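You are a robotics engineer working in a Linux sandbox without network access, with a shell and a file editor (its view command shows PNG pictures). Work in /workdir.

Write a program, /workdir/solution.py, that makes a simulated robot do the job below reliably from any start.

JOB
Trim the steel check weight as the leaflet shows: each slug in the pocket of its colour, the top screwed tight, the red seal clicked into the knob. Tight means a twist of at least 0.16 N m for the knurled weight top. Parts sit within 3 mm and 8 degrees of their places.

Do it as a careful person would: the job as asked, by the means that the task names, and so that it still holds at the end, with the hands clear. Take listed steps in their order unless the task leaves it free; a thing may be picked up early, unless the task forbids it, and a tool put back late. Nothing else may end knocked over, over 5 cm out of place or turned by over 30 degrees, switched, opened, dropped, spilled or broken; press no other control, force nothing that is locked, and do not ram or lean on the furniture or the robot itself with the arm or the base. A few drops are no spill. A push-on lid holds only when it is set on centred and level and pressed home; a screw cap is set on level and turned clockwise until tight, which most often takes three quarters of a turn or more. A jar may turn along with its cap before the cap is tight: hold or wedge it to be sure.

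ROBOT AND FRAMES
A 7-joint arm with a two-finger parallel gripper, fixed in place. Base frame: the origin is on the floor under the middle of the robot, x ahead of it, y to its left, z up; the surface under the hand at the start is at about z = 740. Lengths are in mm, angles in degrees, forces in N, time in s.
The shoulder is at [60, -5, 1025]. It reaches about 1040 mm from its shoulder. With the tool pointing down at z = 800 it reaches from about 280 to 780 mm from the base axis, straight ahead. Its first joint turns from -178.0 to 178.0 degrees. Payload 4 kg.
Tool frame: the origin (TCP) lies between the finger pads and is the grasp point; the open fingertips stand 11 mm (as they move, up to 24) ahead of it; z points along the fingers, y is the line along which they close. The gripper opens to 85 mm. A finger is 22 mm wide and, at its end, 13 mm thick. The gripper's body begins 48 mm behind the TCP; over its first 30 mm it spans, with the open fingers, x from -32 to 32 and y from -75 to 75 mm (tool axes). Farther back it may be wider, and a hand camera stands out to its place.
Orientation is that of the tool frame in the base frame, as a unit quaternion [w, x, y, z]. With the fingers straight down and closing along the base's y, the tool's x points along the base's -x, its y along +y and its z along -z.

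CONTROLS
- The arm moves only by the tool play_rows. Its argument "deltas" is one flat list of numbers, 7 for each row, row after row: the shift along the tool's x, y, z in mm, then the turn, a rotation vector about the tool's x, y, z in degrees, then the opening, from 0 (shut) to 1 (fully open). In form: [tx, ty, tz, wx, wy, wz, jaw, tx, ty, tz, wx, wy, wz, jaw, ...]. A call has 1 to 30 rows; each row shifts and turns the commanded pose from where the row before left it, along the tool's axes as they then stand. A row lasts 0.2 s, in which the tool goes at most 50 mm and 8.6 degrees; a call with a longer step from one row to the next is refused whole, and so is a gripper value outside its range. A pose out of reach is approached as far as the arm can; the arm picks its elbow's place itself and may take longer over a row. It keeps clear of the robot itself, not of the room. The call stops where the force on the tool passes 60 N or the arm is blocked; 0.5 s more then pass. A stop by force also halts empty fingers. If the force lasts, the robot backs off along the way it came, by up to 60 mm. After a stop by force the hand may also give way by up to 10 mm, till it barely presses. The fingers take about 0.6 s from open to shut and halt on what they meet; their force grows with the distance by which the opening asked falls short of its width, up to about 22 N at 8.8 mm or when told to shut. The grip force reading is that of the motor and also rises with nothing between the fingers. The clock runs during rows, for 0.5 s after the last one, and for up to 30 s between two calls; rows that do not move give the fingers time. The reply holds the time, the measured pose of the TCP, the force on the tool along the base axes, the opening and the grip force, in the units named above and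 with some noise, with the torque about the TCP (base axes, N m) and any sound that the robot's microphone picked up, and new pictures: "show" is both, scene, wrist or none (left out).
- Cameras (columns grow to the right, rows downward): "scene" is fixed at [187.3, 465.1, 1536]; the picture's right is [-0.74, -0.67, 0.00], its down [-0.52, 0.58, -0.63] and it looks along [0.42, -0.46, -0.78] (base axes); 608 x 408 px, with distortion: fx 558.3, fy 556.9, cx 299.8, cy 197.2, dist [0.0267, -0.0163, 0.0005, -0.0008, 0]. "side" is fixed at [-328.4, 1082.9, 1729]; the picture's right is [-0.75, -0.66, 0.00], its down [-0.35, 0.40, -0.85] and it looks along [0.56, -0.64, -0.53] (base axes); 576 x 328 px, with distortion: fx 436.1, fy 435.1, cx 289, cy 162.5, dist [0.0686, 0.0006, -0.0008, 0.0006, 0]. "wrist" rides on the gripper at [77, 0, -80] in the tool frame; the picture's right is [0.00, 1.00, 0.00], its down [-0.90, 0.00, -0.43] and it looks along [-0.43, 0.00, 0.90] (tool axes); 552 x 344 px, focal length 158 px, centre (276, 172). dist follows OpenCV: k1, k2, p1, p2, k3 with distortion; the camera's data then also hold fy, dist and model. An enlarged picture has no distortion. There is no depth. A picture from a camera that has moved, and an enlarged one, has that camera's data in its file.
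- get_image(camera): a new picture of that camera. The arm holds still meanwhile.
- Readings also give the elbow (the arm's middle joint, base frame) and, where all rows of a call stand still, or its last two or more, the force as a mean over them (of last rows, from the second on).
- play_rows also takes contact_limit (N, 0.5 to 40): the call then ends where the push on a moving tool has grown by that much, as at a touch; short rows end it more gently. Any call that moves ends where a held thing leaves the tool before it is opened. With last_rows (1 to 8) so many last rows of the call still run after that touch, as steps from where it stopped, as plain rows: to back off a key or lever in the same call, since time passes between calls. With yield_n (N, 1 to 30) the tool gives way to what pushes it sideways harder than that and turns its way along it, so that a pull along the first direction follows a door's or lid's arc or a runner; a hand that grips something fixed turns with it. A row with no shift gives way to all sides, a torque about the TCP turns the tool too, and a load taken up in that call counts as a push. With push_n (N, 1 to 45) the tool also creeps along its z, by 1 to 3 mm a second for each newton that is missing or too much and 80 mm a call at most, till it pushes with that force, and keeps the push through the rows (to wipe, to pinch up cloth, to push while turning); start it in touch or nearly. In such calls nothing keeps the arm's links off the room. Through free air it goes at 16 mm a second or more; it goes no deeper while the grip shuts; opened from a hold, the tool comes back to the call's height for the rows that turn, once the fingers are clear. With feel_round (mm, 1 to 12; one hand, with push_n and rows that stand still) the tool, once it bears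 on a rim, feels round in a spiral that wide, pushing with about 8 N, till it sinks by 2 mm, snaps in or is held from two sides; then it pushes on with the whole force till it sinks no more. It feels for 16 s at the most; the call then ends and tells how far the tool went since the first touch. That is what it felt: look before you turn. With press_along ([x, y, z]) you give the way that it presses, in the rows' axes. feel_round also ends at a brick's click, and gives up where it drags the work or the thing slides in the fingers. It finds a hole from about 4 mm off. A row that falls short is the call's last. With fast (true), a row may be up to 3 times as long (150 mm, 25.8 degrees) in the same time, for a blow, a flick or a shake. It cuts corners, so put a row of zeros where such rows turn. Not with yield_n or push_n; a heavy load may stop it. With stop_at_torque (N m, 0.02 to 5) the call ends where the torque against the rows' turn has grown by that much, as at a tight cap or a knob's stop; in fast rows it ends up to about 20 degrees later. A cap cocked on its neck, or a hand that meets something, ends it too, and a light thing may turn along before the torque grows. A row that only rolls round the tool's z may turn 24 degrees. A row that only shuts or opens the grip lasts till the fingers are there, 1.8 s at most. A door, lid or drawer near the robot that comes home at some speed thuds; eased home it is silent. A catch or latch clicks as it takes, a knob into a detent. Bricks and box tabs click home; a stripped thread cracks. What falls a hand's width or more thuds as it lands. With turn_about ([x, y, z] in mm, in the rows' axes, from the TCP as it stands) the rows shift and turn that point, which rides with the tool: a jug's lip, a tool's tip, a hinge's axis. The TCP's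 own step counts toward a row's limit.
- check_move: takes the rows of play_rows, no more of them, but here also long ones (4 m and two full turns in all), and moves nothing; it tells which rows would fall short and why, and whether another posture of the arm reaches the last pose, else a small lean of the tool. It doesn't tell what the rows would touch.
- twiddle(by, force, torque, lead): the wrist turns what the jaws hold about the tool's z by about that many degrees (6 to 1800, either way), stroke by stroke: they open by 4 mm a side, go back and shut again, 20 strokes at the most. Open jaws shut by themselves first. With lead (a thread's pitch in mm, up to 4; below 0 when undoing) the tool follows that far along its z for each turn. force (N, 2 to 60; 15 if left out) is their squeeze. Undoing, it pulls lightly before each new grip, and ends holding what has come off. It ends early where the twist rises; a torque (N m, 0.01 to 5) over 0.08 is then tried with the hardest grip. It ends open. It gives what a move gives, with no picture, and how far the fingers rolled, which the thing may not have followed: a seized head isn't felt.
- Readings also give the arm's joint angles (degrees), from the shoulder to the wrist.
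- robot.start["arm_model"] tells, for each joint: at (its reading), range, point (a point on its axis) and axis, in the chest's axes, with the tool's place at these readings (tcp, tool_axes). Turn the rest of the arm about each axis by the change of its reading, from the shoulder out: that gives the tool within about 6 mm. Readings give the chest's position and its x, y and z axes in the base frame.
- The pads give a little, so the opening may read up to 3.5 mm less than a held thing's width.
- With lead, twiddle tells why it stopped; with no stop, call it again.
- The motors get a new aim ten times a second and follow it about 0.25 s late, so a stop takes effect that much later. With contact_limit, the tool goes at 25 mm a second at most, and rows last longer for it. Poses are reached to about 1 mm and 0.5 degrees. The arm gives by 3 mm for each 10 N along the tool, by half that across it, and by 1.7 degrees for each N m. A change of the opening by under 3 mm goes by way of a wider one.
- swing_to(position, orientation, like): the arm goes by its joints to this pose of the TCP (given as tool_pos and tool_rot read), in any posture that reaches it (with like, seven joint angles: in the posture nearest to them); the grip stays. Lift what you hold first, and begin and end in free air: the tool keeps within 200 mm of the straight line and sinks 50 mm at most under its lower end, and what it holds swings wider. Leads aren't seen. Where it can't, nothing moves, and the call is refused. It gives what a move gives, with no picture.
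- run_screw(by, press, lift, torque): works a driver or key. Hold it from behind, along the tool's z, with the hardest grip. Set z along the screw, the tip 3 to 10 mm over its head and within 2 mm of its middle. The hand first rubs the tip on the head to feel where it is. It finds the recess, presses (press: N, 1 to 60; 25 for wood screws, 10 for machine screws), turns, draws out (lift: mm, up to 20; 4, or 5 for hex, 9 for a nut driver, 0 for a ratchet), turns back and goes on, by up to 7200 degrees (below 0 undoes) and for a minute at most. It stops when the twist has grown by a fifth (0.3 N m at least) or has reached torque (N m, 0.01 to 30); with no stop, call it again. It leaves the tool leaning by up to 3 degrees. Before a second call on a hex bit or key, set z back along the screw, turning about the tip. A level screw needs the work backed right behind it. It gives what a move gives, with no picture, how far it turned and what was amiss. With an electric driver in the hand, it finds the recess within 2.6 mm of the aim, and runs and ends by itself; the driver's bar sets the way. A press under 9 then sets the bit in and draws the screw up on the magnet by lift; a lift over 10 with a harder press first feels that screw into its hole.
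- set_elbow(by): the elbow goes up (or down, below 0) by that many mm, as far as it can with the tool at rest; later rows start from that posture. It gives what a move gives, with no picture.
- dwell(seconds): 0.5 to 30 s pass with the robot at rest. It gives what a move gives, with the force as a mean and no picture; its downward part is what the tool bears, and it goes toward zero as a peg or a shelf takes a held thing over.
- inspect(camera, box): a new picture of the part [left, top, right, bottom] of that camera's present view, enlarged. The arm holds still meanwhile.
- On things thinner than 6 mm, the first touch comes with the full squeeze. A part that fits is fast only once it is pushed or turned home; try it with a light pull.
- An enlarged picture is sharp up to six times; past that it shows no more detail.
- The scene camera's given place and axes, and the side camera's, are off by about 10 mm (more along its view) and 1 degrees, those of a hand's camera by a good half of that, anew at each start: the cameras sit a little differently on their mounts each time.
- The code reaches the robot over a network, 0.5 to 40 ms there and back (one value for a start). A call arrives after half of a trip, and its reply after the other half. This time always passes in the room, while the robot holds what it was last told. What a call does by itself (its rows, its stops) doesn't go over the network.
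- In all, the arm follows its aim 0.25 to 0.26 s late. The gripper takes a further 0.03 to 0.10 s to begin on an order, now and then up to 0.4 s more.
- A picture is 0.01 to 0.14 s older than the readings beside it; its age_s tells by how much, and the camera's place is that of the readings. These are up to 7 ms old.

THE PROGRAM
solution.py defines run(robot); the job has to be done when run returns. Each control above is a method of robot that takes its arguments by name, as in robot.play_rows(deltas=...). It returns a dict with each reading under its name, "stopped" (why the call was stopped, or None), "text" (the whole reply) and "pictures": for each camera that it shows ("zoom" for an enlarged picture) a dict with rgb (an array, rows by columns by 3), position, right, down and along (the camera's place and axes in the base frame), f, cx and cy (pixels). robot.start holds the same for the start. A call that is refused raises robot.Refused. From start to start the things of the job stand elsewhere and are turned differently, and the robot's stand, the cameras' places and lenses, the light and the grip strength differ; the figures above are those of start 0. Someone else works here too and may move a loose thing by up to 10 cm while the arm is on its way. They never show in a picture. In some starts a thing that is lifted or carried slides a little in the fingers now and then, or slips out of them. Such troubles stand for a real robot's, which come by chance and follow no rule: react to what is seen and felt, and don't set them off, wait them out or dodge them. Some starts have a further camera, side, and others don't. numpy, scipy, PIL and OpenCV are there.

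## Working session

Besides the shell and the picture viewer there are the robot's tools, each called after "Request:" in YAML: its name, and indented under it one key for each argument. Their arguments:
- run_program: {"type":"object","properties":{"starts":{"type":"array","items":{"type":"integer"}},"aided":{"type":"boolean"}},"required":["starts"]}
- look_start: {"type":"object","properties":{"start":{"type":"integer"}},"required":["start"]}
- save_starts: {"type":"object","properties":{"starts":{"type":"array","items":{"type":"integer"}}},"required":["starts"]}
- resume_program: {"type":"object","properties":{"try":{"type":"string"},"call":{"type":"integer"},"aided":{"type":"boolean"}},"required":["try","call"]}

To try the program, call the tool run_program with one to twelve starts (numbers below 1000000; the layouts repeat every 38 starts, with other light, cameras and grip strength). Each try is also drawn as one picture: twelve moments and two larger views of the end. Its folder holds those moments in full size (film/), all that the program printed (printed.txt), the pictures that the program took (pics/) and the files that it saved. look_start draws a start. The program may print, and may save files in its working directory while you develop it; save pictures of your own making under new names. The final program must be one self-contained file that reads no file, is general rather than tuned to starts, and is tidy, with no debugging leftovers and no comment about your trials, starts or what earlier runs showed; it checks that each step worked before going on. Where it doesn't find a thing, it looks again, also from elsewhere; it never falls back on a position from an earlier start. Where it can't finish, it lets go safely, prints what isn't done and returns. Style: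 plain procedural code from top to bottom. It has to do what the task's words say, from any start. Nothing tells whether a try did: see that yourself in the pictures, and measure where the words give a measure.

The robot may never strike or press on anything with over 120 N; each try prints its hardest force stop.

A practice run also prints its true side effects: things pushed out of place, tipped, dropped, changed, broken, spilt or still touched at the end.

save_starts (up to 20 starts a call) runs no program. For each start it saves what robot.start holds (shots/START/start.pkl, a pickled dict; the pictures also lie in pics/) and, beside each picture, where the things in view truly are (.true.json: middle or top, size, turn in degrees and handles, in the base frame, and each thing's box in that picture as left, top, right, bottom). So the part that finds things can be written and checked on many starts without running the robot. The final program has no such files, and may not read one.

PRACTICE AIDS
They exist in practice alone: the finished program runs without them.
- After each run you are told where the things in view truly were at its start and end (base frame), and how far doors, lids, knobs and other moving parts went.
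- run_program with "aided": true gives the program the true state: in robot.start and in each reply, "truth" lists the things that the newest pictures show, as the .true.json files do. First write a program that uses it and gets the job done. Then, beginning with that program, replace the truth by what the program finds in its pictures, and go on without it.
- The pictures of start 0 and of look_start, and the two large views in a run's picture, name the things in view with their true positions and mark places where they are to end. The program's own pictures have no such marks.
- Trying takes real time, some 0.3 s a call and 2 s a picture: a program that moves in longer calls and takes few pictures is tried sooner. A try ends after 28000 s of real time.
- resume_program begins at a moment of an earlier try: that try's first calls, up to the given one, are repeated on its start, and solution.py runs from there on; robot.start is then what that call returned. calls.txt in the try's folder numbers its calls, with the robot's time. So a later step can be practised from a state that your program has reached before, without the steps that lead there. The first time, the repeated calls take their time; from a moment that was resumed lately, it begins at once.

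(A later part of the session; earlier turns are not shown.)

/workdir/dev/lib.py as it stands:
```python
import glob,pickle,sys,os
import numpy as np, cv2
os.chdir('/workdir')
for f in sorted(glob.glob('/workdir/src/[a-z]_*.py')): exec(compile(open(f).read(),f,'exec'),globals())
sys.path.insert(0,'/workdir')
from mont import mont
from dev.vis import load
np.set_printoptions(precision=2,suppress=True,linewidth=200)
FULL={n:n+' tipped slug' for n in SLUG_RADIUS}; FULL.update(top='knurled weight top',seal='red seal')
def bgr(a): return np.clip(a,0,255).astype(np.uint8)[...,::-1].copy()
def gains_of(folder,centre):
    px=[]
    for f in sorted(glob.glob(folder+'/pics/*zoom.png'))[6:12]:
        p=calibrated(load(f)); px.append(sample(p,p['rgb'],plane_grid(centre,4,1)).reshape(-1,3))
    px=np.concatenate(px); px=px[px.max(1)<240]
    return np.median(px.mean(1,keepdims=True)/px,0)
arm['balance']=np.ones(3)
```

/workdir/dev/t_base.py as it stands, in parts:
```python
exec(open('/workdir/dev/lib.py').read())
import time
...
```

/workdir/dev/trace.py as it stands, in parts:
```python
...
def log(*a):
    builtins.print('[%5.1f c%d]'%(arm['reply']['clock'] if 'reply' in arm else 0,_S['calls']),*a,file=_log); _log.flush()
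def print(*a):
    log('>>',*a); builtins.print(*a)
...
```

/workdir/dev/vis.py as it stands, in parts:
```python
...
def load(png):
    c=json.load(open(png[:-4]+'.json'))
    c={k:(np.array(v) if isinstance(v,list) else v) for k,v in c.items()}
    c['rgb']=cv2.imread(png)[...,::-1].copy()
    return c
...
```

```bash
cd /workdir && cat runs/015_start0/log.txt | cut -c1-220; ls runs/015_start0 runs/015_start0/pics | head -40
```

```text
[ 42.2 c32] calib [-1.38, -3.05, -4.84, -0.19, -0.28, -0.21] [584.5 140.2 836.1] [1.0099999904632568, 0.9900000095367432, 1.0]
[ 45.8 c40] leaflets [array([902.5,  92.1, 830.1])] green 0.106
[ 45.8 c40]   see top mid [558.6 -52.2 768.1] ax [0.0, 0.0, 1.0] q 0.94 err [-0.4  1.8  0.1] tilt 0
[ 45.8 c40]   see red mid [509.4 213.2 754.1] ax [0.0, 0.0, 1.0] q 0.90 err [-0.6  1.2  0.1] tilt 0
[ 45.8 c40]   see green mid [698.8  99.6 754.1] ax [0.0, 0.0, 1.0] q 0.88 err [-0.2  0.6  0.1] tilt 0
[ 45.8 c40]   see yellow mid [663.1 187.8 754.1] ax [0.0, 0.0, 1.0] q 0.87 err [0.1 0.8 0.1] tilt 0
[ 45.8 c40]   see seal mid [461.2 236.5 748.6] ax [0.0, 0.0, 1.0] q 0.77 err [0.2 0.5 0.6] tilt 0
[ 45.8 c40]   see blue mid [605.3  30.7 754.1] ax [0.0, 0.0, 1.0] q 0.75 err [-0.7  0.7  0.1] tilt 0
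[ 45.8 c40]   cpu 4.0
[ 55.6 c43]   see red mid [509.1 212.5 754.1] ax [0.0, 0.0, 1.0] q 0.98 err [-0.9  0.5  0.1] tilt 0
[ 55.6 c43]   see seal mid [461.1 236.4 748.6] ax [0.0, 0.0, 1.0] q 0.77 err [0.1 0.4 0.6] tilt 0
[ 58.9 c46]   see red mid [509.1 212.7 754.1] ax [0.0, 0.0, 1.0] q 0.97 err [-0.9  0.7  0.1] tilt 0
[ 58.9 c46]   see seal mid [461.3 236.6 748.6] ax [0.0, 0.0, 1.0] q 0.77 err [0.3 0.6 0.6] tilt 0
[ 63.2 c48]   feel False [-0.7  1.   0.4]
[ 65.8 c50] picked red [508.4 213.6 817.1 -15.    0. ] held [ 0.9  0.  42.5] w 18.6 cpu 9.0
[ 65.8 c50]   approach [15.9  0.1 16. ]
[ 71.3 c53]   hold [ 0.9  0.  42.5] 0.1 red mid [528.2 133.9 878.6] ax [-0.0, 0.0, 1.0] q 0.00 err [-0.8 -0.1 -0.4] tilt 2
[ 71.3 c54]   mouth [-0.23, 0.06, 0.0]
[ 71.3 c54]   approach [15.9  0.1 16. ]
[ 82.7 c62]   feel False [0.3 0.2 0.1] foot [  0.1   0.2 -15.9]
[ 87.6 c67]   proud red -1.5
[ 92.6 c70]   see green mid [698.4  99.2 754.1] ax [0.0, 0.0, 1.0] q 1.00 err [-0.6  0.2  0.1] tilt 0
[ 94.0 c72]   see green mid [698.7  99.3 754.1] ax [0.0, 0.0, 1.0] q 1.00 err [-0.3  0.3  0.1] tilt 0
[ 99.7 c76]   feel False [1.6 0.7 2. ]
[102.3 c78] picked green [699.9  99.  817.5  15.    0. ] held [-1.8 -0.  44.3] w 16.0 cpu 1.4
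[102.3 c78]   approach [14. -0. 16.]
[109.0 c81]   hold [-1.8 -0.  44.3] -0.0 green mid [506.3 111.6 877.3] ax [-0.0, -0.0, 1.0] q 0.00 err [ 0.3 -0.4  0.3] tilt 0
[109.0 c82]   mouth [-0.19, -0.15, 0.0]
[109.0 c82]   approach [14. -0. 16.]
[120.4 c90]   feel False [-0.4 -0.5  0.6] foot [ -0.5  -0.5 -15.4]
[125.3 c95]   proud green 0.5
[129.0 c98]   see blue mid [605.   30.8 754.1] ax [0.0, 0.0, 1.0] q 1.01 err [-1.   0.8  0.1] tilt 0
[130.4 c100]   see blue mid [605.1  30.6 754.1] ax [0.0, 0.0, 1.0] q 1.01 err [-0.9  0.6  0.1] tilt 0
[135.1 c103]   feel False [0.4 0.9 0.1]
[137.7 c105] picked blue [605.7  29.8 817.  -30.    0. ] held [-0.1 -0.  42.2] w 13.4 cpu 1.4
[137.7 c105]   approach [13.4  0.2  5. ]
[142.1 c108]   hold [-0.1 -0.  42.2] 0.2 blue mid [527.5 112.5 877.1] ax [0.0, 0.01, 1.0] q 0.00 err [-0.5 -0.5  0.1] tilt 1
[142.1 c109]   mouth [-0.13, -0.2, 0.0]
[142.1 c109]   approach [13.4  0.2  5. ]
[148.7 c114]   feel False [-0.5 -0.4  0.5] foot [-0.5 -0.5 -4.5]
[153.6 c119]   proud blue -1.0
[156.8 c122]   see yellow mid [662.6 187.6 754.1] ax [0.0, 0.0, 1.0] q 0.92 err [-0.4  0.6  0.1] tilt 0
[158.3 c124]   see yellow mid [662.2 187.5 754.1] ax [0.0, 0.0, 1.0] q 0.92 err [-0.8  0.5  0.1] tilt 0
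[162.2 c126]   feel False [ 0.3 -0.8  0.6]
[165.3 c128] picked yellow [662.1 187.4 817.4  15.    0. ] held [-1.  -0.  42.2] w 11.3 cpu 1.4
[165.3 c128]   approach [16.6  0.2  5. ]
[171.2 c131]   hold [-1.  -0.  42.2] 0.2 yellow mid [504.9 133.2 877.4] ax [-0.0, 0.0, 1.0] q 0.00 err [-0.1  0.2  0.4] tilt 0
[171.2 c132]   mouth [-0.18, -0.13, 0.0]
[171.2 c132]   approach [16.6  0.2  5. ]
[177.8 c137]   feel False [ 0.3  0.3 -1.3] foot [ 0.1  0.1 -6.3]
[183.1 c142]   proud yellow None
[183.1 c142] >> Trying the yellow slug again: the yellow slug does not show in its pocket
[186.1 c150]   see top mid [558.8 -52.3 768.1] ax [0.0, 0.0, 1.0] q 0.93 err [-0.2  1.7  0.1] tilt 0
[186.1 c150]   see seal mid [461.5 236.4 748.6] ax [0.0, 0.0, 1.0] q 0.78 err [0.5 0.4 0.6] tilt 0
[186.1 c150]   see yellow mid [569.4 152.  850.1] ax [0.0, 0.0, 1.0] q 0.65 err [-2.6 -1.  16.1] tilt 0
[197.7 c161]   see top mid [558.5 -52.2 768.1] ax [0.0, 0.0, 1.0] q 0.94 err [-0.5  1.8  0.1] tilt 0
[197.7 c161]   see seal mid [461.2 236.4 748.6] ax [0.0, 0.0, 1.0] q 0.77 err [0.2 0.4 0.6] tilt 0
[197.7 c161]   see yellow mid [571.2 153.5 836.1] ax [0.0, 0.0, 1.0] q 0.65 err [-0.8  0.5  2.1] tilt 0
[211.3 c164]   see seal mid [461.1 237.8 748.1] ax [-0.61, 0.79, 0.0] q 0.43 err [0.1 1.8 0.1] tilt 0
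[215.2 c172]   see top mid [558.7 -52.3 768.1] ax [0.0, 0.0, 1.0] q 0.93 err [-0.3  1.7  0.1] tilt 0
[215.2 c172]   see seal mid [461.2 236.3 748.6] ax [0.0, 0.0, 1.0] q 0.77 err [0.2 0.3 0.6] tilt 0
[215.2 c172]   see yellow mid [584.  161.1 754.1] ax [0.0, 0.0, 1.0] q 0.38 err [ 12.    8.1 -79.9] tilt 0
[220.5 c180]   see top mid [558.5 -52.1 768.1] ax [0.0, 0.0, 1.0] q 0.83 err [-0.5  1.9  0.1] tilt 0
[220.5 c180]   see seal mid [461.3 236.5 748.6] ax [0.0, 0.0, 1.0] q 0.79 err [0.3 0.5 0.6] tilt 0
[220.5 c180]   see yellow mid [600.4 106.5 754.1] ax [0.0, 0.0, 1.0] q 0.54 err [ 28.4 -46.5 -79.9] tilt 0
[227.1 c188]   see top mid [558.9 -54.  768.1] ax [0.0, 0.0, 1.0] q 0.90 err [-0.1 -0.   0.1] tilt 0
[227.1 c188]   see seal mid [461.2 235.9 748.6] ax [0.0, 0.0, 1.0] q 0.81 err [ 0.2 -0.1  0.6] tilt 0
[227.1 c188]   see yellow mid [569.3 213.4 754.1] ax [0.0, 0.0, 1.0] q 0.38 err [ -2.7  60.4 -79.9] tilt 0
[233.1 c196]   see top mid [558.2 -52.1 768.1] ax [0.0, 0.0, 1.0] q 0.93 err [-0.8  1.9  0.1] tilt 0
[233.1 c196]   see seal mid [461.5 236.6 748.6] ax [0.0, 0.0, 1.0] q 0.82 err [0.5 0.6 0.6] tilt 0
[233.1 c196]   see yellow mid [612.2 169.8 754.1] ax [0.0, 0.0, 1.0] q 0.38 err [ 40.2  16.8 -79.9] tilt 0
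[239.7 c204]   see seal mid [461.5 236.7 748.6] ax [0.0, 0.0, 1.0] q 0.82 err [0.5 0.7 0.6] tilt 0
[239.7 c204]   see top mid [ 729.9 -164.4  768.1] ax [0.0, 0.0, 1.0] q 0.78 err [ 170.9 -110.4    0.1] tilt 0
[247.6 c212]   see top mid [559.3 -54.3 768.1] ax [0.0, 0.0, 1.0] q 0.84 err [ 0.3 -0.3  0.1] tilt 0
[247.6 c212]   see seal mid [461.2 236.1 748.6] ax [0.0, 0.0, 1.0] q 0.79 err [0.2 0.1 0.6] tilt 0
[253.9 c220]   see top mid [559.  -52.3 768.1] ax [0.0, 0.0, 1.0] q 0.94 err [-0.   1.7  0.1] tilt 0
[253.9 c220]   see seal mid [461.3 236.4 748.6] ax [0.0, 0.0, 1.0] q 0.70 err [0.3 0.4 0.6] tilt 0
[253.9 c220]   see yellow mid [554.6 153.  754.1] ax [0.0, 0.0, 1.0] q 0.53 err [-17.4   0.  -79.9] tilt 0
[253.9 c220] >> Trying the yellow slug again: the fingers have no room or reach for the yellow slug
[253.9 c220] >> Trying the yellow slug again: the fingers have no room or reach for the yellow slug
[253.9 c220] >> Trying the yellow slug again: the fingers have no room or reach for the yellow slug
[253.9 c220] >> Trying the yellow slug again: the fingers have no room or reach for the yellow slug
[253.9 c220] >> Trying the yellow slug again: the fingers have no room or reach for the yellow slug
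[253.9 c220] >> Stopped: the yellow slug could not be fitted
[253.9 c220] >> Not done: yellow slug, top, seal
[253.9 c220] end
runs/015_start0:
calls.txt
film
film.png
log.pkl
log.txt
pics
printed.txt
solution.py

runs/015_start0/pics:
000_scene.json
000_scene.png
000_side.json
000_side.png
000_wrist.json
000_wrist.png
004_zoom.json
004_zoom.png
005_zoom.json
005_zoom.png
006_zoom.json
006_zoom.png
007_zoom.json
007_zoom.png
008_zoom.json
008_zoom.png
009_zoom.json
009_zoom.png
013_zoom.json
013_zoom.png
016_zoom.json
016_zoom.png
020_zoom.json
020_zoom.png
023_zoom.json
023_zoom.png
027_zoom.json
027_zoom.png
031_zoom.json
```

```bash
cd /workdir && cat runs/015_start2/log.txt | cut -c1-220
```

```text
[ 43.2 c32] calib [8.31, -0.28, 4.32, -0.01, -0.36, 0.11] [684.3 190.5 835.8] [1.0399999618530273, 0.9800000190734863, 0.9800000190734863]
[ 47.0 c40] leaflets [array([950.8, 136.6, 829.8])] green 0.103
[ 47.0 c40]   see red mid [595.7 137.3 753.8] ax [0.0, 0.0, 1.0] q 0.95 err [-0.3  0.3 -0.2] tilt 0
[ 47.0 c40]   see top mid [735.  -19.1 767.8] ax [0.0, 0.0, 1.0] q 0.94 err [-1.   1.9 -0.2] tilt 0
[ 47.0 c40]   see seal mid [768.7 412.4 748.3] ax [0.0, 0.0, 1.0] q 0.88 err [-1.3  0.4  0.3] tilt 0
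[ 47.0 c40]   see blue mid [735.3 273.9 753.8] ax [0.0, 0.0, 1.0] q 0.86 err [-0.7  0.9 -0.2] tilt 0
[ 47.0 c40]   see green mid [545.7 302.  753.8] ax [0.0, 0.0, 1.0] q 0.86 err [-1.3  1.  -0.2] tilt 0
[ 47.0 c40]   see yellow mid [607.3 373.4 753.8] ax [0.0, 0.0, 1.0] q 0.43 err [-0.7  1.4 -0.2] tilt 0
[ 47.0 c40]   cpu 7.3
[ 63.4 c51]   see red mid [600.1 208.7 753.8] ax [0.0, 0.0, 1.0] q 0.96 err [-0.9  1.7 -0.2] tilt 0
[ 63.4 c51]   see top mid [735.3 -19.  767.8] ax [0.0, 0.0, 1.0] q 0.94 err [-0.7  2.  -0.2] tilt 0
[ 63.4 c51]   see green mid [546.1 302.2 753.8] ax [0.0, 0.0, 1.0] q 0.88 err [-0.9  1.2 -0.2] tilt 0
[ 63.4 c51]   see seal mid [768.9 412.6 748.3] ax [0.0, 0.0, 1.0] q 0.88 err [-1.1  0.6  0.3] tilt 0
[ 63.4 c51]   see blue mid [735.6 273.9 753.8] ax [0.0, 0.0, 1.0] q 0.85 err [-0.4  0.9 -0.2] tilt 0
[ 63.4 c51]   see yellow mid [607.6 373.1 753.8] ax [0.0, 0.0, 1.0] q 0.43 err [-0.4  1.1 -0.2] tilt 0
[ 63.4 c51]   cpu 7.4
[ 75.4 c54]   see red mid [599.8 207.3 753.8] ax [0.0, 0.0, 1.0] q 1.06 err [-1.2  0.3 -0.2] tilt 0
[ 77.1 c56]   see red mid [599.9 207.5 753.8] ax [0.0, 0.0, 1.0] q 1.05 err [-1.1  0.5 -0.2] tilt 0
[ 81.9 c59]   feel False [-0.8 -1.  -0.8]
[ 84.5 c61] picked red [598.4 206.3 816.8  15.    5. ] held [-0.8  0.  41.3] w 18.9 cpu 19.6
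[ 84.5 c61]   approach [17.7  4.9 15.5]
[ 89.3 c64]   hold [-0.8  0.  41.3] 4.9 red mid [630.  183.4 877.6] ax [-0.0, -0.0, 1.0] q 0.00 err [ 0.   0.4 -0.4] tilt 0
[ 89.3 c65]   mouth [-0.14, -0.3, 0.0]
[ 89.3 c65]   approach [17.7  4.9 15.5]
[ 95.5 c68]   feel False [ 0.5  0.4 -0.1] foot [  0.5   0.2 -15.6]
[100.5 c73]   proud red -0.5
[103.8 c76]   see green mid [546.  301.5 753.8] ax [0.0, 0.0, 1.0] q 0.99 err [-1.   0.5 -0.2] tilt 0
[105.2 c78]   see green mid [546.  301.2 753.8] ax [0.0, 0.0, 1.0] q 0.99 err [-1.   0.2 -0.2] tilt 0
[110.9 c82]   feel False [-1.4  1.2 -0.3]
[113.6 c84] picked green [545.3 300.7 817.   15.    0. ] held [ 0.9 -0.  41.8] w 16.3 cpu 1.3
[113.6 c84]   approach [16.2  0.  16. ]
[119.3 c87]   hold [ 0.9 -0.  41.8] 0.0 green mid [603.3 156.9 879.1] ax [-0.0, -0.0, 1.0] q 0.00 err [-0.7 -0.1  0.1] tilt 1
[119.3 c88]   mouth [-0.34, -0.37, 0.0]
[119.3 c88]   approach [16.2  0.  16. ]
[127.2 c92]   feel False [0.6 0.4 0.1] foot [  0.3   0.  -15.9]
[132.1 c97]   proud green -1.5
[136.5 c100]   see blue mid [735.3 273.4 753.8] ax [0.0, 0.0, 1.0] q 1.07 err [-0.7  0.4 -0.2] tilt 0
[138.3 c102]   see blue mid [735.4 273.1 753.8] ax [0.0, 0.0, 1.0] q 1.05 err [-0.6  0.1 -0.2] tilt 0
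[143.5 c105]   feel False [0.3 0.4 1.1]
[146.2 c107] >> Trying the blue slug again: the blue slug has left the fingers
[146.2 c108]    stop: stopped in row 2: the held thing left the tool; the commanded pose is  None [735.8, 270.9, 825.6] [0.1, 0.7, 3.0] [-0.04, 0.02, 0.02]
[147.2 c108] >> One view of the table was left out: stopped in row 2: the held thing left the tool; the commanded pose is now the measured one
[151.3 c116]   see seal mid [769.1 412.9 748.3] ax [0.0, 0.0, 1.0] q 0.87 err [-0.9  0.9  0.3] tilt 0
[151.3 c116]   see blue mid [758.7 262.2 746.3] ax [-0.91, 0.41, 0.0] q 0.85 err [-0.3  1.2 -0.7] tilt 90
[151.3 c116]   see yellow mid [608.7 373.4 753.8] ax [0.0, 0.0, 1.0] q 0.82 err [ 0.7  1.4 -0.2] tilt 0
[151.3 c116]   see top mid [735.2 -18.9 767.8] ax [0.0, 0.0, 1.0] q 0.79 err [-0.8  2.1 -0.2] tilt 0
[160.2 c119]   see blue mid [758.  261.3 746.3] ax [-0.91, 0.41, 0.0] q 0.92 err [-1.   0.3 -0.7] tilt 90
[162.6 c121]   see blue mid [758.2 261.2 746.3] ax [-0.91, 0.4, 0.0] q 0.92 err [-0.8  0.2 -0.7] tilt 90
[167.4 c123]   feel False [-0.2 -0.9 -1. ]
[170.0 c125] >> Trying the blue slug again: the blue slug has left the fingers
[170.0 c126]    stop: stopped in row 2: the held thing left the tool; the commanded pose is  None [758.7, 263.0, 801.3] [0.4, 0.1, 0.0] [0.04, -0.02, 0.01]
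[170.8 c126] >> One view of the table was left out: stopped in row 2: the held thing left the tool; the commanded pose is now the measured one
[175.2 c134]   see seal mid [769.1 412.8 748.3] ax [0.0, 0.0, 1.0] q 0.86 err [-0.9  0.8  0.3] tilt 0
[175.2 c134]   see blue mid [759.9 262.6 746.3] ax [-0.92, 0.4, 0.0] q 0.85 err [-0.1  0.6 -0.7] tilt 90
[175.2 c134]   see yellow mid [608.7 373.4 753.8] ax [0.0, 0.0, 1.0] q 0.81 err [ 0.7  1.4 -0.2] tilt 0
[175.2 c134]   see top mid [735.1 -18.7 767.8] ax [0.0, 0.0, 1.0] q 0.79 err [-0.9  2.3 -0.2] tilt 0
[183.9 c137]   see blue mid [759.2 262.  746.3] ax [-0.91, 0.4, 0.0] q 0.92 err [-0.8  0.  -0.7] tilt 90
[186.3 c139]   see blue mid [759.1 261.8 746.3] ax [-0.91, 0.41, 0.0] q 0.92 err [-0.9 -0.2 -0.7] tilt 90
[192.0 c142]   feel False [ 0.4 -1.4 -0.3]
[194.7 c144] picked blue [760.3 263.5 803.1  66.   10. ] held [-5.2 14.  20.1] w 28.0 cpu 7.2
[194.7 c144]   approach None
[203.3 c147]    stop: stopped in row 17: the force on the tool changed by as much as was ask None [614.1, 35.4, 766.5] [-1.0, 0.1, 1.0] [-0.01, 0.02, 0.03]
[207.2 c147]   feel True [-0.5  0.1  6.1] foot [ -79.4 -157.1  -89.3]
[210.1 c149] set down [614.1  35.7 811.6  33.5  -0.1] cpu 2.1
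[215.7 c152]   see blue mid [608.9  32.6 746.3] ax [-0.55, 0.84, 0.0] q 0.95 err [-0.1  0.6 -0.7] tilt 90
[217.1 c154]   see blue mid [609.   32.4 746.3] ax [-0.55, 0.83, 0.0] q 0.95 err [ 0.   0.4 -0.7] tilt 90
[221.7 c157]   feel False [0.5 0.3 0.1]
[224.4 c159] picked blue [597.8  50.2 801.5 -56.6  50. ] held [ 7.6  0.  40.1] w 13.1 cpu 1.0
[224.4 c159]   approach None
[231.4 c162]    stop: stopped in row 16: the force on the tool changed by as much as was ask None [610.3, 39.7, 776.3] [-0.9, -0.9, -0.5] [0.01, 0.01, -0.01]
[235.1 c162]   feel True [ 1.8 -0.8  6.9] foot [ -89.  -118.2  -95. ]
[238.0 c164] set down [613.1  10.8 810.2 -83.5 -40.3] cpu 1.9
[243.2 c167]   see blue mid [606.9  60.5 753.8] ax [0.0, 0.0, 1.0] q 1.01 err [-1.1  0.5 -0.2] tilt 180
[244.7 c169]   see blue mid [606.8  60.7 753.8] ax [0.0, 0.0, 1.0] q 1.01 err [-1.2  0.7 -0.2] tilt 180
[250.3 c173]   feel False [ 0.   0.7 -0.3]
[253.0 c175] picked blue [606.6  60.8 817.   -0.    0. ] held [-0.3 -0.  41.8] w 13.3 cpu 1.4
[253.0 c175]   approach [15.6  0.3  4.5]
[257.0 c178]   hold [-0.3 -0.  41.8] 0.3 blue mid [630.4 159.3 877.6] ax [-0.01, 0.0, 1.0] q 0.00 err [-0.6  0.3 -0.4] tilt 179
[257.0 c179]   mouth [-0.27, -0.2, 0.0]
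[257.0 c179]   approach [15.6  0.3  4.5]
[260.0 c182]    stop: stopped in row 5: the force on the tool changed by as much as was aske None [697.0, 177.8, 875.8] [-0.3, 0.3, 0.8] [0.0, 0.01, 0.01]
[261.6 c182]   feel True [0.4 0.  2.7] foot [ 0.4 -0.3 -1.8]
[264.2 c184]   approach [15.6  0.3  4.5]
[266.7 c187]   hold [-0.3 -0.  41.8] 0.3 blue mid [629.6 159.3 878.2] ax [-0.0, -0.01, 1.0] q 0.00 err [-0.4 -0.7  0.2] tilt 180
[266.7 c188]   mouth [-0.12, -0.24, 0.0]
[266.7 c188]   approach [15.6  0.3  4.5]
[274.1 c194]   feel False [ 0.2 -1.1  0.6] foot [ 0.  -1.3 -3.9]
[279.2 c199]   proud blue -1.0
[287.3 c202]   see yellow mid [607.8 372.9 753.8] ax [0.0, 0.0, 1.0] q 0.79 err [-0.2  0.9 -0.2] tilt 0
[293.6 c204]   see yellow mid [607.8 372.9 753.8] ax [0.0, 0.0, 1.0] q 0.79 err [-0.2  0.9 -0.2] tilt 0
[301.8 c206]   feel False [0.1 0.6 0.5]
[304.4 c208] picked yellow [607.6 379.3 817.2  90.    0. ] held [-6.5 -0.  42.8] w 11.1 cpu 14.5
[304.4 c208]   approach [128.3  -0.1  16. ]
[311.4 c211]   hold [-6.5 -0.  42.8] -0.1 yellow mid [715.2 148.  878.4] ax [-0.0, 0.0, 1.0] q 0.00 err [-0.8  1.  -0.6] tilt 0
[311.4 c212]   mouth [0.03, -0.25, 0.0]
[311.4 c212]   approach [128.3  -0.1  16. ]
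[317.2 c215]   feel False [0.6 0.3 0.2] foot [  0.6   0.1 -15.8]
[324.8 c220]   proud yellow None
[324.8 c220] >> Trying the yellow slug again: the yellow slug does not show in its pocket
[327.8 c228]   see top mid [735.2 -19.1 767.8] ax [0.0, 0.0, 1.0] q 0.94 err [-0.8  1.9 -0.2] tilt 0
[327.8 c228]   see seal mid [768.8 412.3 748.3] ax [0.0, 0.0, 1.0] q 0.88 err [-1.2  0.3  0.3] tilt 0
[327.8 c228]   see yellow mid [670.9 203.8 835.8] ax [0.0, 0.0, 1.0] q 0.54 err [-2.1  0.8  1.8] tilt 0
[327.8 c228]   cpu 4.6
[336.2 c236]   see seal mid [769.  412.9 748.3] ax [0.0, 0.0, 1.0] q 0.85 err [-1.   0.9  0.3] tilt 0
[336.2 c236]   see top mid [735.  -18.9 767.8] ax [0.0, 0.0, 1.0] q 0.79 err [-1.   2.1 -0.2] tilt 0
[336.2 c236]   see yellow mid [701.5 159.  753.8] ax [0.0, 0.0, 1.0] q 0.50 err [ 28.5 -44.  -80.2] tilt 0
[343.7 c244]   see top mid [735.1 -20.8 767.8] ax [0.0, 0.0, 1.0] q 0.95 err [-0.9  0.2 -0.2] tilt 0
[343.7 c244]   see seal mid [768.6 412.9 748.3] ax [0.0, 0.0, 1.0] q 0.85 err [-1.4  0.9  0.3] tilt 0
[343.7 c244]   see yellow mid [667.5 269.3 753.8] ax [0.0, 0.0, 1.0] q 0.53 err [ -5.5  66.3 -80.2] tilt 0
[343.7 c244]   cpu 4.2
[352.0 c252]   see top mid [734.5 -19.6 767.8] ax [0.0, 0.0, 1.0] q 0.94 err [-1.5  1.4 -0.2] tilt 0
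[352.0 c252]   see seal mid [768.8 412.7 748.3] ax [0.0, 0.0, 1.0] q 0.85 err [-1.2  0.7  0.3] tilt 0
[352.0 c252]   see yellow mid [720.  227.2 753.8] ax [0.0, 0.0, 1.0] q 0.43 err [ 47.   24.2 -80.2] tilt 0
[352.0 c252]   cpu 4.6
[361.6 c260]   see seal mid [769.2 413.3 748.3] ax [0.0, 0.0, 1.0] q 0.85 err [-0.8  1.3  0.3] tilt 0
[361.6 c260]   see top mid [735.3 -18.  767.8] ax [0.0, 0.0, 1.0] q 0.72 err [-0.7  3.  -0.2] tilt 0
[370.8 c268]   see top mid [735.6 -21.5 767.8] ax [0.0, 0.0, 1.0] q 0.94 err [-0.4 -0.5 -0.2] tilt 0
[370.8 c268]   see seal mid [768.5 413.  748.3] ax [0.0, 0.0, 1.0] q 0.83 err [-1.5  1.   0.3] tilt 0
[370.8 c268]   see yellow mid [593.6 368.2 745.3] ax [-1.0, -0.03, 0.0] q 0.36 err [-79.4 165.2 -88.7] tilt 0
[370.8 c268]   cpu 5.0
[380.5 c276]   see top mid [735.5 -19.1 767.8] ax [0.0, 0.0, 1.0] q 0.93 err [-0.5  1.9 -0.2] tilt 0
[380.5 c276]   see seal mid [769.  412.5 748.3] ax [0.0, 0.0, 1.0] q 0.86 err [-1.   0.5  0.3] tilt 0
[380.5 c276]   see yellow mid [654.8 206.2 753.8] ax [0.0, 0.0, 1.0] q 0.47 err [-18.2   3.2 -80.2] tilt 0
[380.5 c276]   cpu 3.5
[395.4 c279]   see yellow mid [645.8 235.9 753.8] ax [0.0, 0.0, 1.0] q 0.42 err [-27.2  32.9 -80.2] tilt 0
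[414.3 c290]   see top mid [735.2 -19.3 767.8] ax [0.0, 0.0, 1.0] q 0.94 err [-0.8  1.7 -0.2] tilt 0
[414.3 c290]   see seal mid [768.8 412.5 748.3] ax [0.0, 0.0, 1.0] q 0.88 err [-1.2  0.5  0.3] tilt 0
[414.3 c290]   see yellow mid [669.  201.5 849.8] ax [0.0, 0.0, 1.0] q 0.58 err [-4.  -1.5 15.8] tilt 0
[414.3 c290]   cpu 4.3
[422.4 c298]   see seal mid [768.8 413.1 748.3] ax [0.0, 0.0, 1.0] q 0.87 err [-1.2  1.1  0.3] tilt 0
[422.4 c298]   see top mid [735.  -18.5 767.8] ax [0.0, 0.0, 1.0] q 0.80 err [-1.   2.5 -0.2] tilt 0
[422.4 c298]   see yellow mid [701.2 159.9 753.8] ax [0.0, 0.0, 1.0] q 0.46 err [ 28.2 -43.1 -80.2] tilt 0
[430.1 c306]   see top mid [735.1 -20.7 767.8] ax [0.0, 0.0, 1.0] q 0.95 err [-0.9  0.3 -0.2] tilt 0
[430.1 c306]   see seal mid [768.6 413.  748.3] ax [0.0, 0.0, 1.0] q 0.86 err [-1.4  1.   0.3] tilt 0
[430.1 c306]   see yellow mid [667.3 269.2 753.8] ax [0.0, 0.0, 1.0] q 0.52 err [ -5.7  66.2 -80.2] tilt 0
[430.1 c306]   cpu 4.4
[438.4 c314]   see top mid [734.5 -19.4 767.8] ax [0.0, 0.0, 1.0] q 0.94 err [-1.5  1.6 -0.2] tilt 0
[438.4 c314]   see seal mid [768.5 412.7 748.3] ax [0.0, 0.0, 1.0] q 0.85 err [-1.5  0.7  0.3] tilt 0
[438.4 c314]   see yellow mid [720.7 227.3 753.8] ax [0.0, 0.0, 1.0] q 0.41 err [ 47.7  24.3 -80.2] tilt 0
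[438.4 c314]   cpu 4.3
[447.8 c322]   see seal mid [769.5 412.8 748.3] ax [0.0, 0.0, 1.0] q 0.85 err [-0.5  0.8  0.3] tilt 0
[447.8 c322]   see top mid [735.3 -18.5 767.8] ax [0.0, 0.0, 1.0] q 0.72 err [-0.7  2.5 -0.2] tilt 0
[447.8 c322]   cpu 3.2
[457.9 c330]   see top mid [735.7 -21.5 767.8] ax [0.0, 0.0, 1.0] q 0.93 err [-0.3 -0.5 -0.2] tilt 0
[457.9 c330]   see seal mid [768.5 413.4 748.3] ax [0.0, 0.0, 1.0] q 0.83 err [-1.5  1.4  0.3] tilt 0
[457.9 c330]   see yellow mid [636.2 368.3 745.3] ax [1.0, 0.03, 0.0] q 0.38 err [-36.8 165.3 -88.7] tilt 0
[457.9 c330]   cpu 5.8
[468.3 c338]   see top mid [735.6 -19.3 767.8] ax [0.0, 0.0, 1.0] q 0.93 err [-0.4  1.7 -0.2] tilt 0
[468.3 c338]   see seal mid [769.1 412.2 748.3] ax [0.0, 0.0, 1.0] q 0.87 err [-0.9  0.2  0.3] tilt 0
[468.3 c338]   see yellow mid [655.4 207.  753.8] ax [0.0, 0.0, 1.0] q 0.44 err [-17.6   4.  -80.2] tilt 0
[468.3 c338]   cpu 3.4
[481.4 c349]   see top mid [735.3 -19.2 767.8] ax [0.0, 0.0, 1.0] q 0.94 err [-0.7  1.8 -0.2] tilt 0
[481.4 c349]   see seal mid [769.1 412.7 748.3] ax [0.0, 0.0, 1.0] q 0.88 err [-0.9  0.7  0.3] tilt 0
[481.4 c349]   see yellow mid [671.3 203.7 835.8] ax [0.0, 0.0, 1.0] q 0.57 err [-1.7  0.7  1.8] tilt 0
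[481.4 c349]   cpu 4.1
[489.4 c357]   see seal mid [768.9 413.1 748.3] ax [0.0, 0.0, 1.0] q 0.85 err [-1.1  1.1  0.3] tilt 0
[489.4 c357]   see top mid [734.9 -18.4 767.8] ax [0.0, 0.0, 1.0] q 0.80 err [-1.1  2.6 -0.2] tilt 0
[489.4 c357]   see yellow mid [701.2 160.  753.8] ax [0.0, 0.0, 1.0] q 0.48 err [ 28.2 -43.  -80.2] tilt 0
[496.9 c365]   see top mid [734.9 -20.7 767.8] ax [0.0, 0.0, 1.0] q 0.94 err [-1.1  0.3 -0.2] tilt 0
[496.9 c365]   see seal mid [768.6 413.1 748.3] ax [0.0, 0.0, 1.0] q 0.86 err [-1.4  1.1  0.3] tilt 0
[496.9 c365]   see yellow mid [666.9 268.5 753.8] ax [0.0, 0.0, 1.0] q 0.51 err [ -6.1  65.5 -80.2] tilt 0
[503.6 c373]   see top mid [734.5 -19.3 767.8] ax [0.0, 0.0, 1.0] q 0.94 err [-1.5  1.7 -0.2] tilt 0
[503.6 c373]   see seal mid [768.7 413.3 748.3] ax [0.0, 0.0, 1.0] q 0.84 err [-1.3  1.3  0.3] tilt 0
[503.6 c373]   see yellow mid [720.6 227.3 753.8] ax [0.0, 0.0, 1.0] q 0.43 err [ 47.6  24.3 -80.2] tilt 0
[503.6 c373]   cpu 4.0
[512.6 c381]   see seal mid [769.1 413.2 748.3] ax [0.0, 0.0, 1.0] q 0.86 err [-0.9  1.2  0.3] tilt 0
[512.6 c381]   see top mid [735.1 -18.1 767.8] ax [0.0, 0.0, 1.0] q 0.72 err [-0.9  2.9 -0.2] tilt 0
[521.1 c389]   see top mid [735.4 -21.4 767.8] ax [0.0, 0.0, 1.0] q 0.93 err [-0.6 -0.4 -0.2] tilt 0
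[521.1 c389]   see seal mid [768.2 413.  748.3] ax [0.0, 0.0, 1.0] q 0.84 err [-1.8  1.   0.3] tilt 0
[521.1 c389]   cpu 4.9
[530.6 c397]   see top mid [735.4 -19.1 767.8] ax [0.0, 0.0, 1.0] q 0.94 err [-0.6  1.9 -0.2] tilt 0
[530.6 c397]   see seal mid [769.  412.8 748.3] ax [0.0, 0.0, 1.0] q 0.86 err [-1.   0.8  0.3] tilt 0
[530.6 c397]   see yellow mid [654.5 205.1 753.8] ax [0.0, 0.0, 1.0] q 0.42 err [-18.5   2.1 -80.2] tilt 0
[530.6 c397]   cpu 3.7
[549.6 c408]   see top mid [735.3 -19.2 767.8] ax [0.0, 0.0, 1.0] q 0.95 err [-0.7  1.8 -0.2] tilt 0
[549.6 c408]   see seal mid [768.9 412.7 748.3] ax [0.0, 0.0, 1.0] q 0.88 err [-1.1  0.7  0.3] tilt 0
[549.6 c408]   cpu 4.0
[557.4 c416]   see seal mid [769.2 412.9 748.3] ax [0.0, 0.0, 1.0] q 0.86 err [-0.8  0.9  0.3] tilt 0
[557.4 c416]   see top mid [735.3 -18.7 767.8] ax [0.0, 0.0, 1.0] q 0.79 err [-0.7  2.3 -0.2] tilt 0
[557.4 c416]   see yellow mid [702.5 159.4 753.8] ax [0.0, 0.0, 1.0] q 0.40 err [ 29.5 -43.6 -80.2] tilt 0
[564.3 c424]   see top mid [735.1 -20.8 767.8] ax [0.0, 0.0, 1.0] q 0.95 err [-0.9  0.2 -0.2] tilt 0
[564.3 c424]   see seal mid [768.7 412.9 748.3] ax [0.0, 0.0, 1.0] q 0.86 err [-1.3  0.9  0.3] tilt 0
[564.3 c424]   see yellow mid [666.7 269.  753.8] ax [0.0, 0.0, 1.0] q 0.50 err [ -6.3  66.  -80.2] tilt 0
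[564.3 c424]   cpu 3.6
[571.9 c432]   see top mid [734.4 -19.5 767.8] ax [0.0, 0.0, 1.0] q 0.94 err [-1.6  1.5 -0.2] tilt 0
[571.9 c432]   see seal mid [768.7 413.3 748.3] ax [0.0, 0.0, 1.0] q 0.86 err [-1.3  1.3  0.3] tilt 0
[571.9 c432]   see yellow mid [719.8 226.9 753.8] ax [0.0, 0.0, 1.0] q 0.40 err [ 46.8  23.9 -80.2] tilt 0
[571.9 c432]   cpu 3.9
[580.8 c440]   see seal mid [769.2 413.2 748.3] ax [0.0, 0.0, 1.0] q 0.85 err [-0.8  1.2  0.3] tilt 0
[580.8 c440]   see top mid [735.4 -18.2 767.8] ax [0.0, 0.0, 1.0] q 0.73 err [-0.6  2.8 -0.2] tilt 0
[589.4 c448]   see top mid [735.6 -21.4 767.8] ax [0.0, 0.0, 1.0] q 0.93 err [-0.4 -0.4 -0.2] tilt 0
[589.4 c448]   see seal mid [768.4 412.9 748.3] ax [0.0, 0.0, 1.0] q 0.84 err [-1.6  0.9  0.3] tilt 0
[589.4 c448]   see yellow mid [583.  357.2 745.3] ax [-0.09, -1.0, 0.0] q 0.38 err [-90.  154.2 -88.7] tilt 0
[589.4 c448]   cpu 5.3
[599.2 c456]   see top mid [735.7 -19.1 767.8] ax [0.0, 0.0, 1.0] q 0.93 err [-0.3  1.9 -0.2] tilt 0
[599.2 c456]   see seal mid [769.  412.4 748.3] ax [0.0, 0.0, 1.0] q 0.86 err [-1.   0.4  0.3] tilt 0
[599.2 c456]   see yellow mid [655.1 205.5 753.8] ax [0.0, 0.0, 1.0] q 0.43 err [-17.9   2.5 -80.2] tilt 0
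[599.2 c456]   cpu 3.5
[613.1 c467]   see top mid [735.2 -19.  767.8] ax [0.0, 0.0, 1.0] q 0.94 err [-0.8  2.  -0.2] tilt 0
[613.1 c467]   see seal mid [768.9 412.6 748.3] ax [0.0, 0.0, 1.0] q 0.88 err [-1.1  0.6  0.3] tilt 0
[613.1 c467]   see yellow mid [588.6 353.6 753.8] ax [0.0, 0.0, 1.0] q 0.41 err [-84.4 150.6 -80.2] tilt 0
[619.7 c475]   see seal mid [768.8 412.8 748.3] ax [0.0, 0.0, 1.0] q 0.86 err [-1.2  0.8  0.3] tilt 0
[619.7 c475]   see top mid [734.8 -18.8 767.8] ax [0.0, 0.0, 1.0] q 0.81 err [-1.2  2.2 -0.2] tilt 0
[619.7 c475]   see yellow mid [701.5 159.5 753.8] ax [0.0, 0.0, 1.0] q 0.45 err [ 28.5 -43.5 -80.2] tilt 0
[626.6 c483]   see top mid [735.  -20.4 767.8] ax [0.0, 0.0, 1.0] q 0.94 err [-1.   0.6 -0.2] tilt 0
[626.6 c483]   see seal mid [768.4 413.6 748.3] ax [0.0, 0.0, 1.0] q 0.86 err [-1.6  1.6  0.3] tilt 0
[626.6 c483]   cpu 3.5
[634.1 c491]   see top mid [734.2 -19.4 767.8] ax [0.0, 0.0, 1.0] q 0.94 err [-1.8  1.6 -0.2] tilt 0
[634.1 c491]   see seal mid [768.5 412.9 748.3] ax [0.0, 0.0, 1.0] q 0.85 err [-1.5  0.9  0.3] tilt 0
[634.1 c491]   see yellow mid [720.2 227.4 753.8] ax [0.0, 0.0, 1.0] q 0.43 err [ 47.2  24.4 -80.2] tilt 0
[634.1 c491]   cpu 4.0
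[643.1 c499]   see seal mid [769.1 413.3 748.3] ax [0.0, 0.0, 1.0] q 0.85 err [-0.9  1.3  0.3] tilt 0
[643.1 c499]   see top mid [735.3 -18.2 767.8] ax [0.0, 0.0, 1.0] q 0.74 err [-0.7  2.8 -0.2] tilt 0
[651.8 c507]   see top mid [735.6 -21.6 767.8] ax [0.0, 0.0, 1.0] q 0.93 err [-0.4 -0.6 -0.2] tilt 0
[651.8 c507]   see seal mid [768.4 412.6 748.3] ax [0.0, 0.0, 1.0] q 0.83 err [-1.6  0.6  0.3] tilt 0
[651.8 c507]   see yellow mid [592.8 367.8 745.3] ax [1.0, 0.04, 0.0] q 0.38 err [-80.2 164.8 -88.7] tilt 0
[651.8 c507]   cpu 4.9
[661.3 c515]   see top mid [735.4 -19.2 767.8] ax [0.0, 0.0, 1.0] q 0.93 err [-0.6  1.8 -0.2] tilt 0
[661.3 c515]   see seal mid [768.9 412.3 748.3] ax [0.0, 0.0, 1.0] q 0.86 err [-1.1  0.3  0.3] tilt 0
[661.3 c515]   see yellow mid [591.7 354.7 753.8] ax [0.0, 0.0, 1.0] q 0.39 err [-81.3 151.7 -80.2] tilt 0
[661.3 c515]   cpu 3.5
[661.3 c515] >> Trying the yellow slug again: the fingers have no room or reach for the yellow slug
[661.3 c515] >> Trying the yellow slug again: the fingers have no room or reach for the yellow slug
[661.3 c515] >> Trying the yellow slug again: the fingers have no room or reach for the yellow slug
[661.3 c515] >> Trying the yellow slug again: the fingers have no room or reach for the yellow slug
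[661.3 c515] >> Trying the yellow slug again: the fingers have no room or reach for the yellow slug
[661.3 c515] >> Stopped: the yellow slug could not be fitted
[661.3 c515] >> Not done: yellow slug, top, seal
[661.3 c515] end
```

```bash
cd /workdir && cat > t.py <<'E'
exec(open('dev/lib.py').read())
D,B=pickle.load(open('runs/015_start2/log.pkl','rb'))
ims=[]
for d in D:
    if d['calls'] in (100,119,121,137,152,154,167,169,178,199,204,211,220): 
        im=bgr(d['pic']['rgb']); cv2.putText(im,str(d['calls']),(5,25),0,0.8,(255,255,255),2); ims.append(im)
D0,B=pickle.load(open('runs/015_start0/log.pkl','rb'))
for d in D0:
    if d['calls'] in (119,142): 
        im=bgr(d['pic']['rgb']); cv2.putText(im,'s0 '+str(d['calls']),(5,25),0,0.8,(255,255,255),2); ims.append(im)
print([i.shape for i in ims])
ims=[cv2.resize(i,(480,300)) for i in ims]
while len(ims)%4: ims.append(ims[0]*0)
cv2.imwrite('v/a.png',np.vstack([np.hstack(ims[i:i+4]) for i in range(0,len(ims),4)]))
E
python3 t.py; cat mont.py
```

```text
[(344, 552, 3), (344, 552, 3), (344, 552, 3), (344, 552, 3), (344, 552, 3), (344, 552, 3), (344, 552, 3), (344, 552, 3), (344, 552, 3), (344, 552, 3), (344, 552, 3), (344, 552, 3), (344, 552, 3), (344, 552, 3), (344, 552, 3)]
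import sys,cv2,numpy as np
def mont(files,cols,out,scale=1.0,labels=None):
    ims=[cv2.imread(f) if isinstance(f,str) else f for f in files]
    ims=[cv2.resize(i,None,fx=scale,fy=scale,interpolation=cv2.INTER_AREA if scale<1 else cv2.INTER_CUBIC) for i in ims]
    h=max(i.shape[0] for i in ims); w=max(i.shape[1] for i in ims)
    rows=(len(ims)+cols-1)//cols
    M=np.zeros((rows*h,cols*w,3),np.uint8)
    for k,i in enumerate(ims):
        r,c=divmod(k,cols); M[r*h:r*h+i.shape[0],c*w:c*w+i.shape[1]]=i
        if labels: cv2.putText(M,str(labels[k]),(c*w+4,r*h+18),0,0.6,(0,255,255),2)
    cv2.imwrite(out,M)
if __name__=='__main__':
    mont(sys.argv[4:],int(sys.argv[2]),sys.argv[1],float(sys.argv[3]),[f.split('/')[-1][:-4] for f in sys.argv[4:]])
```

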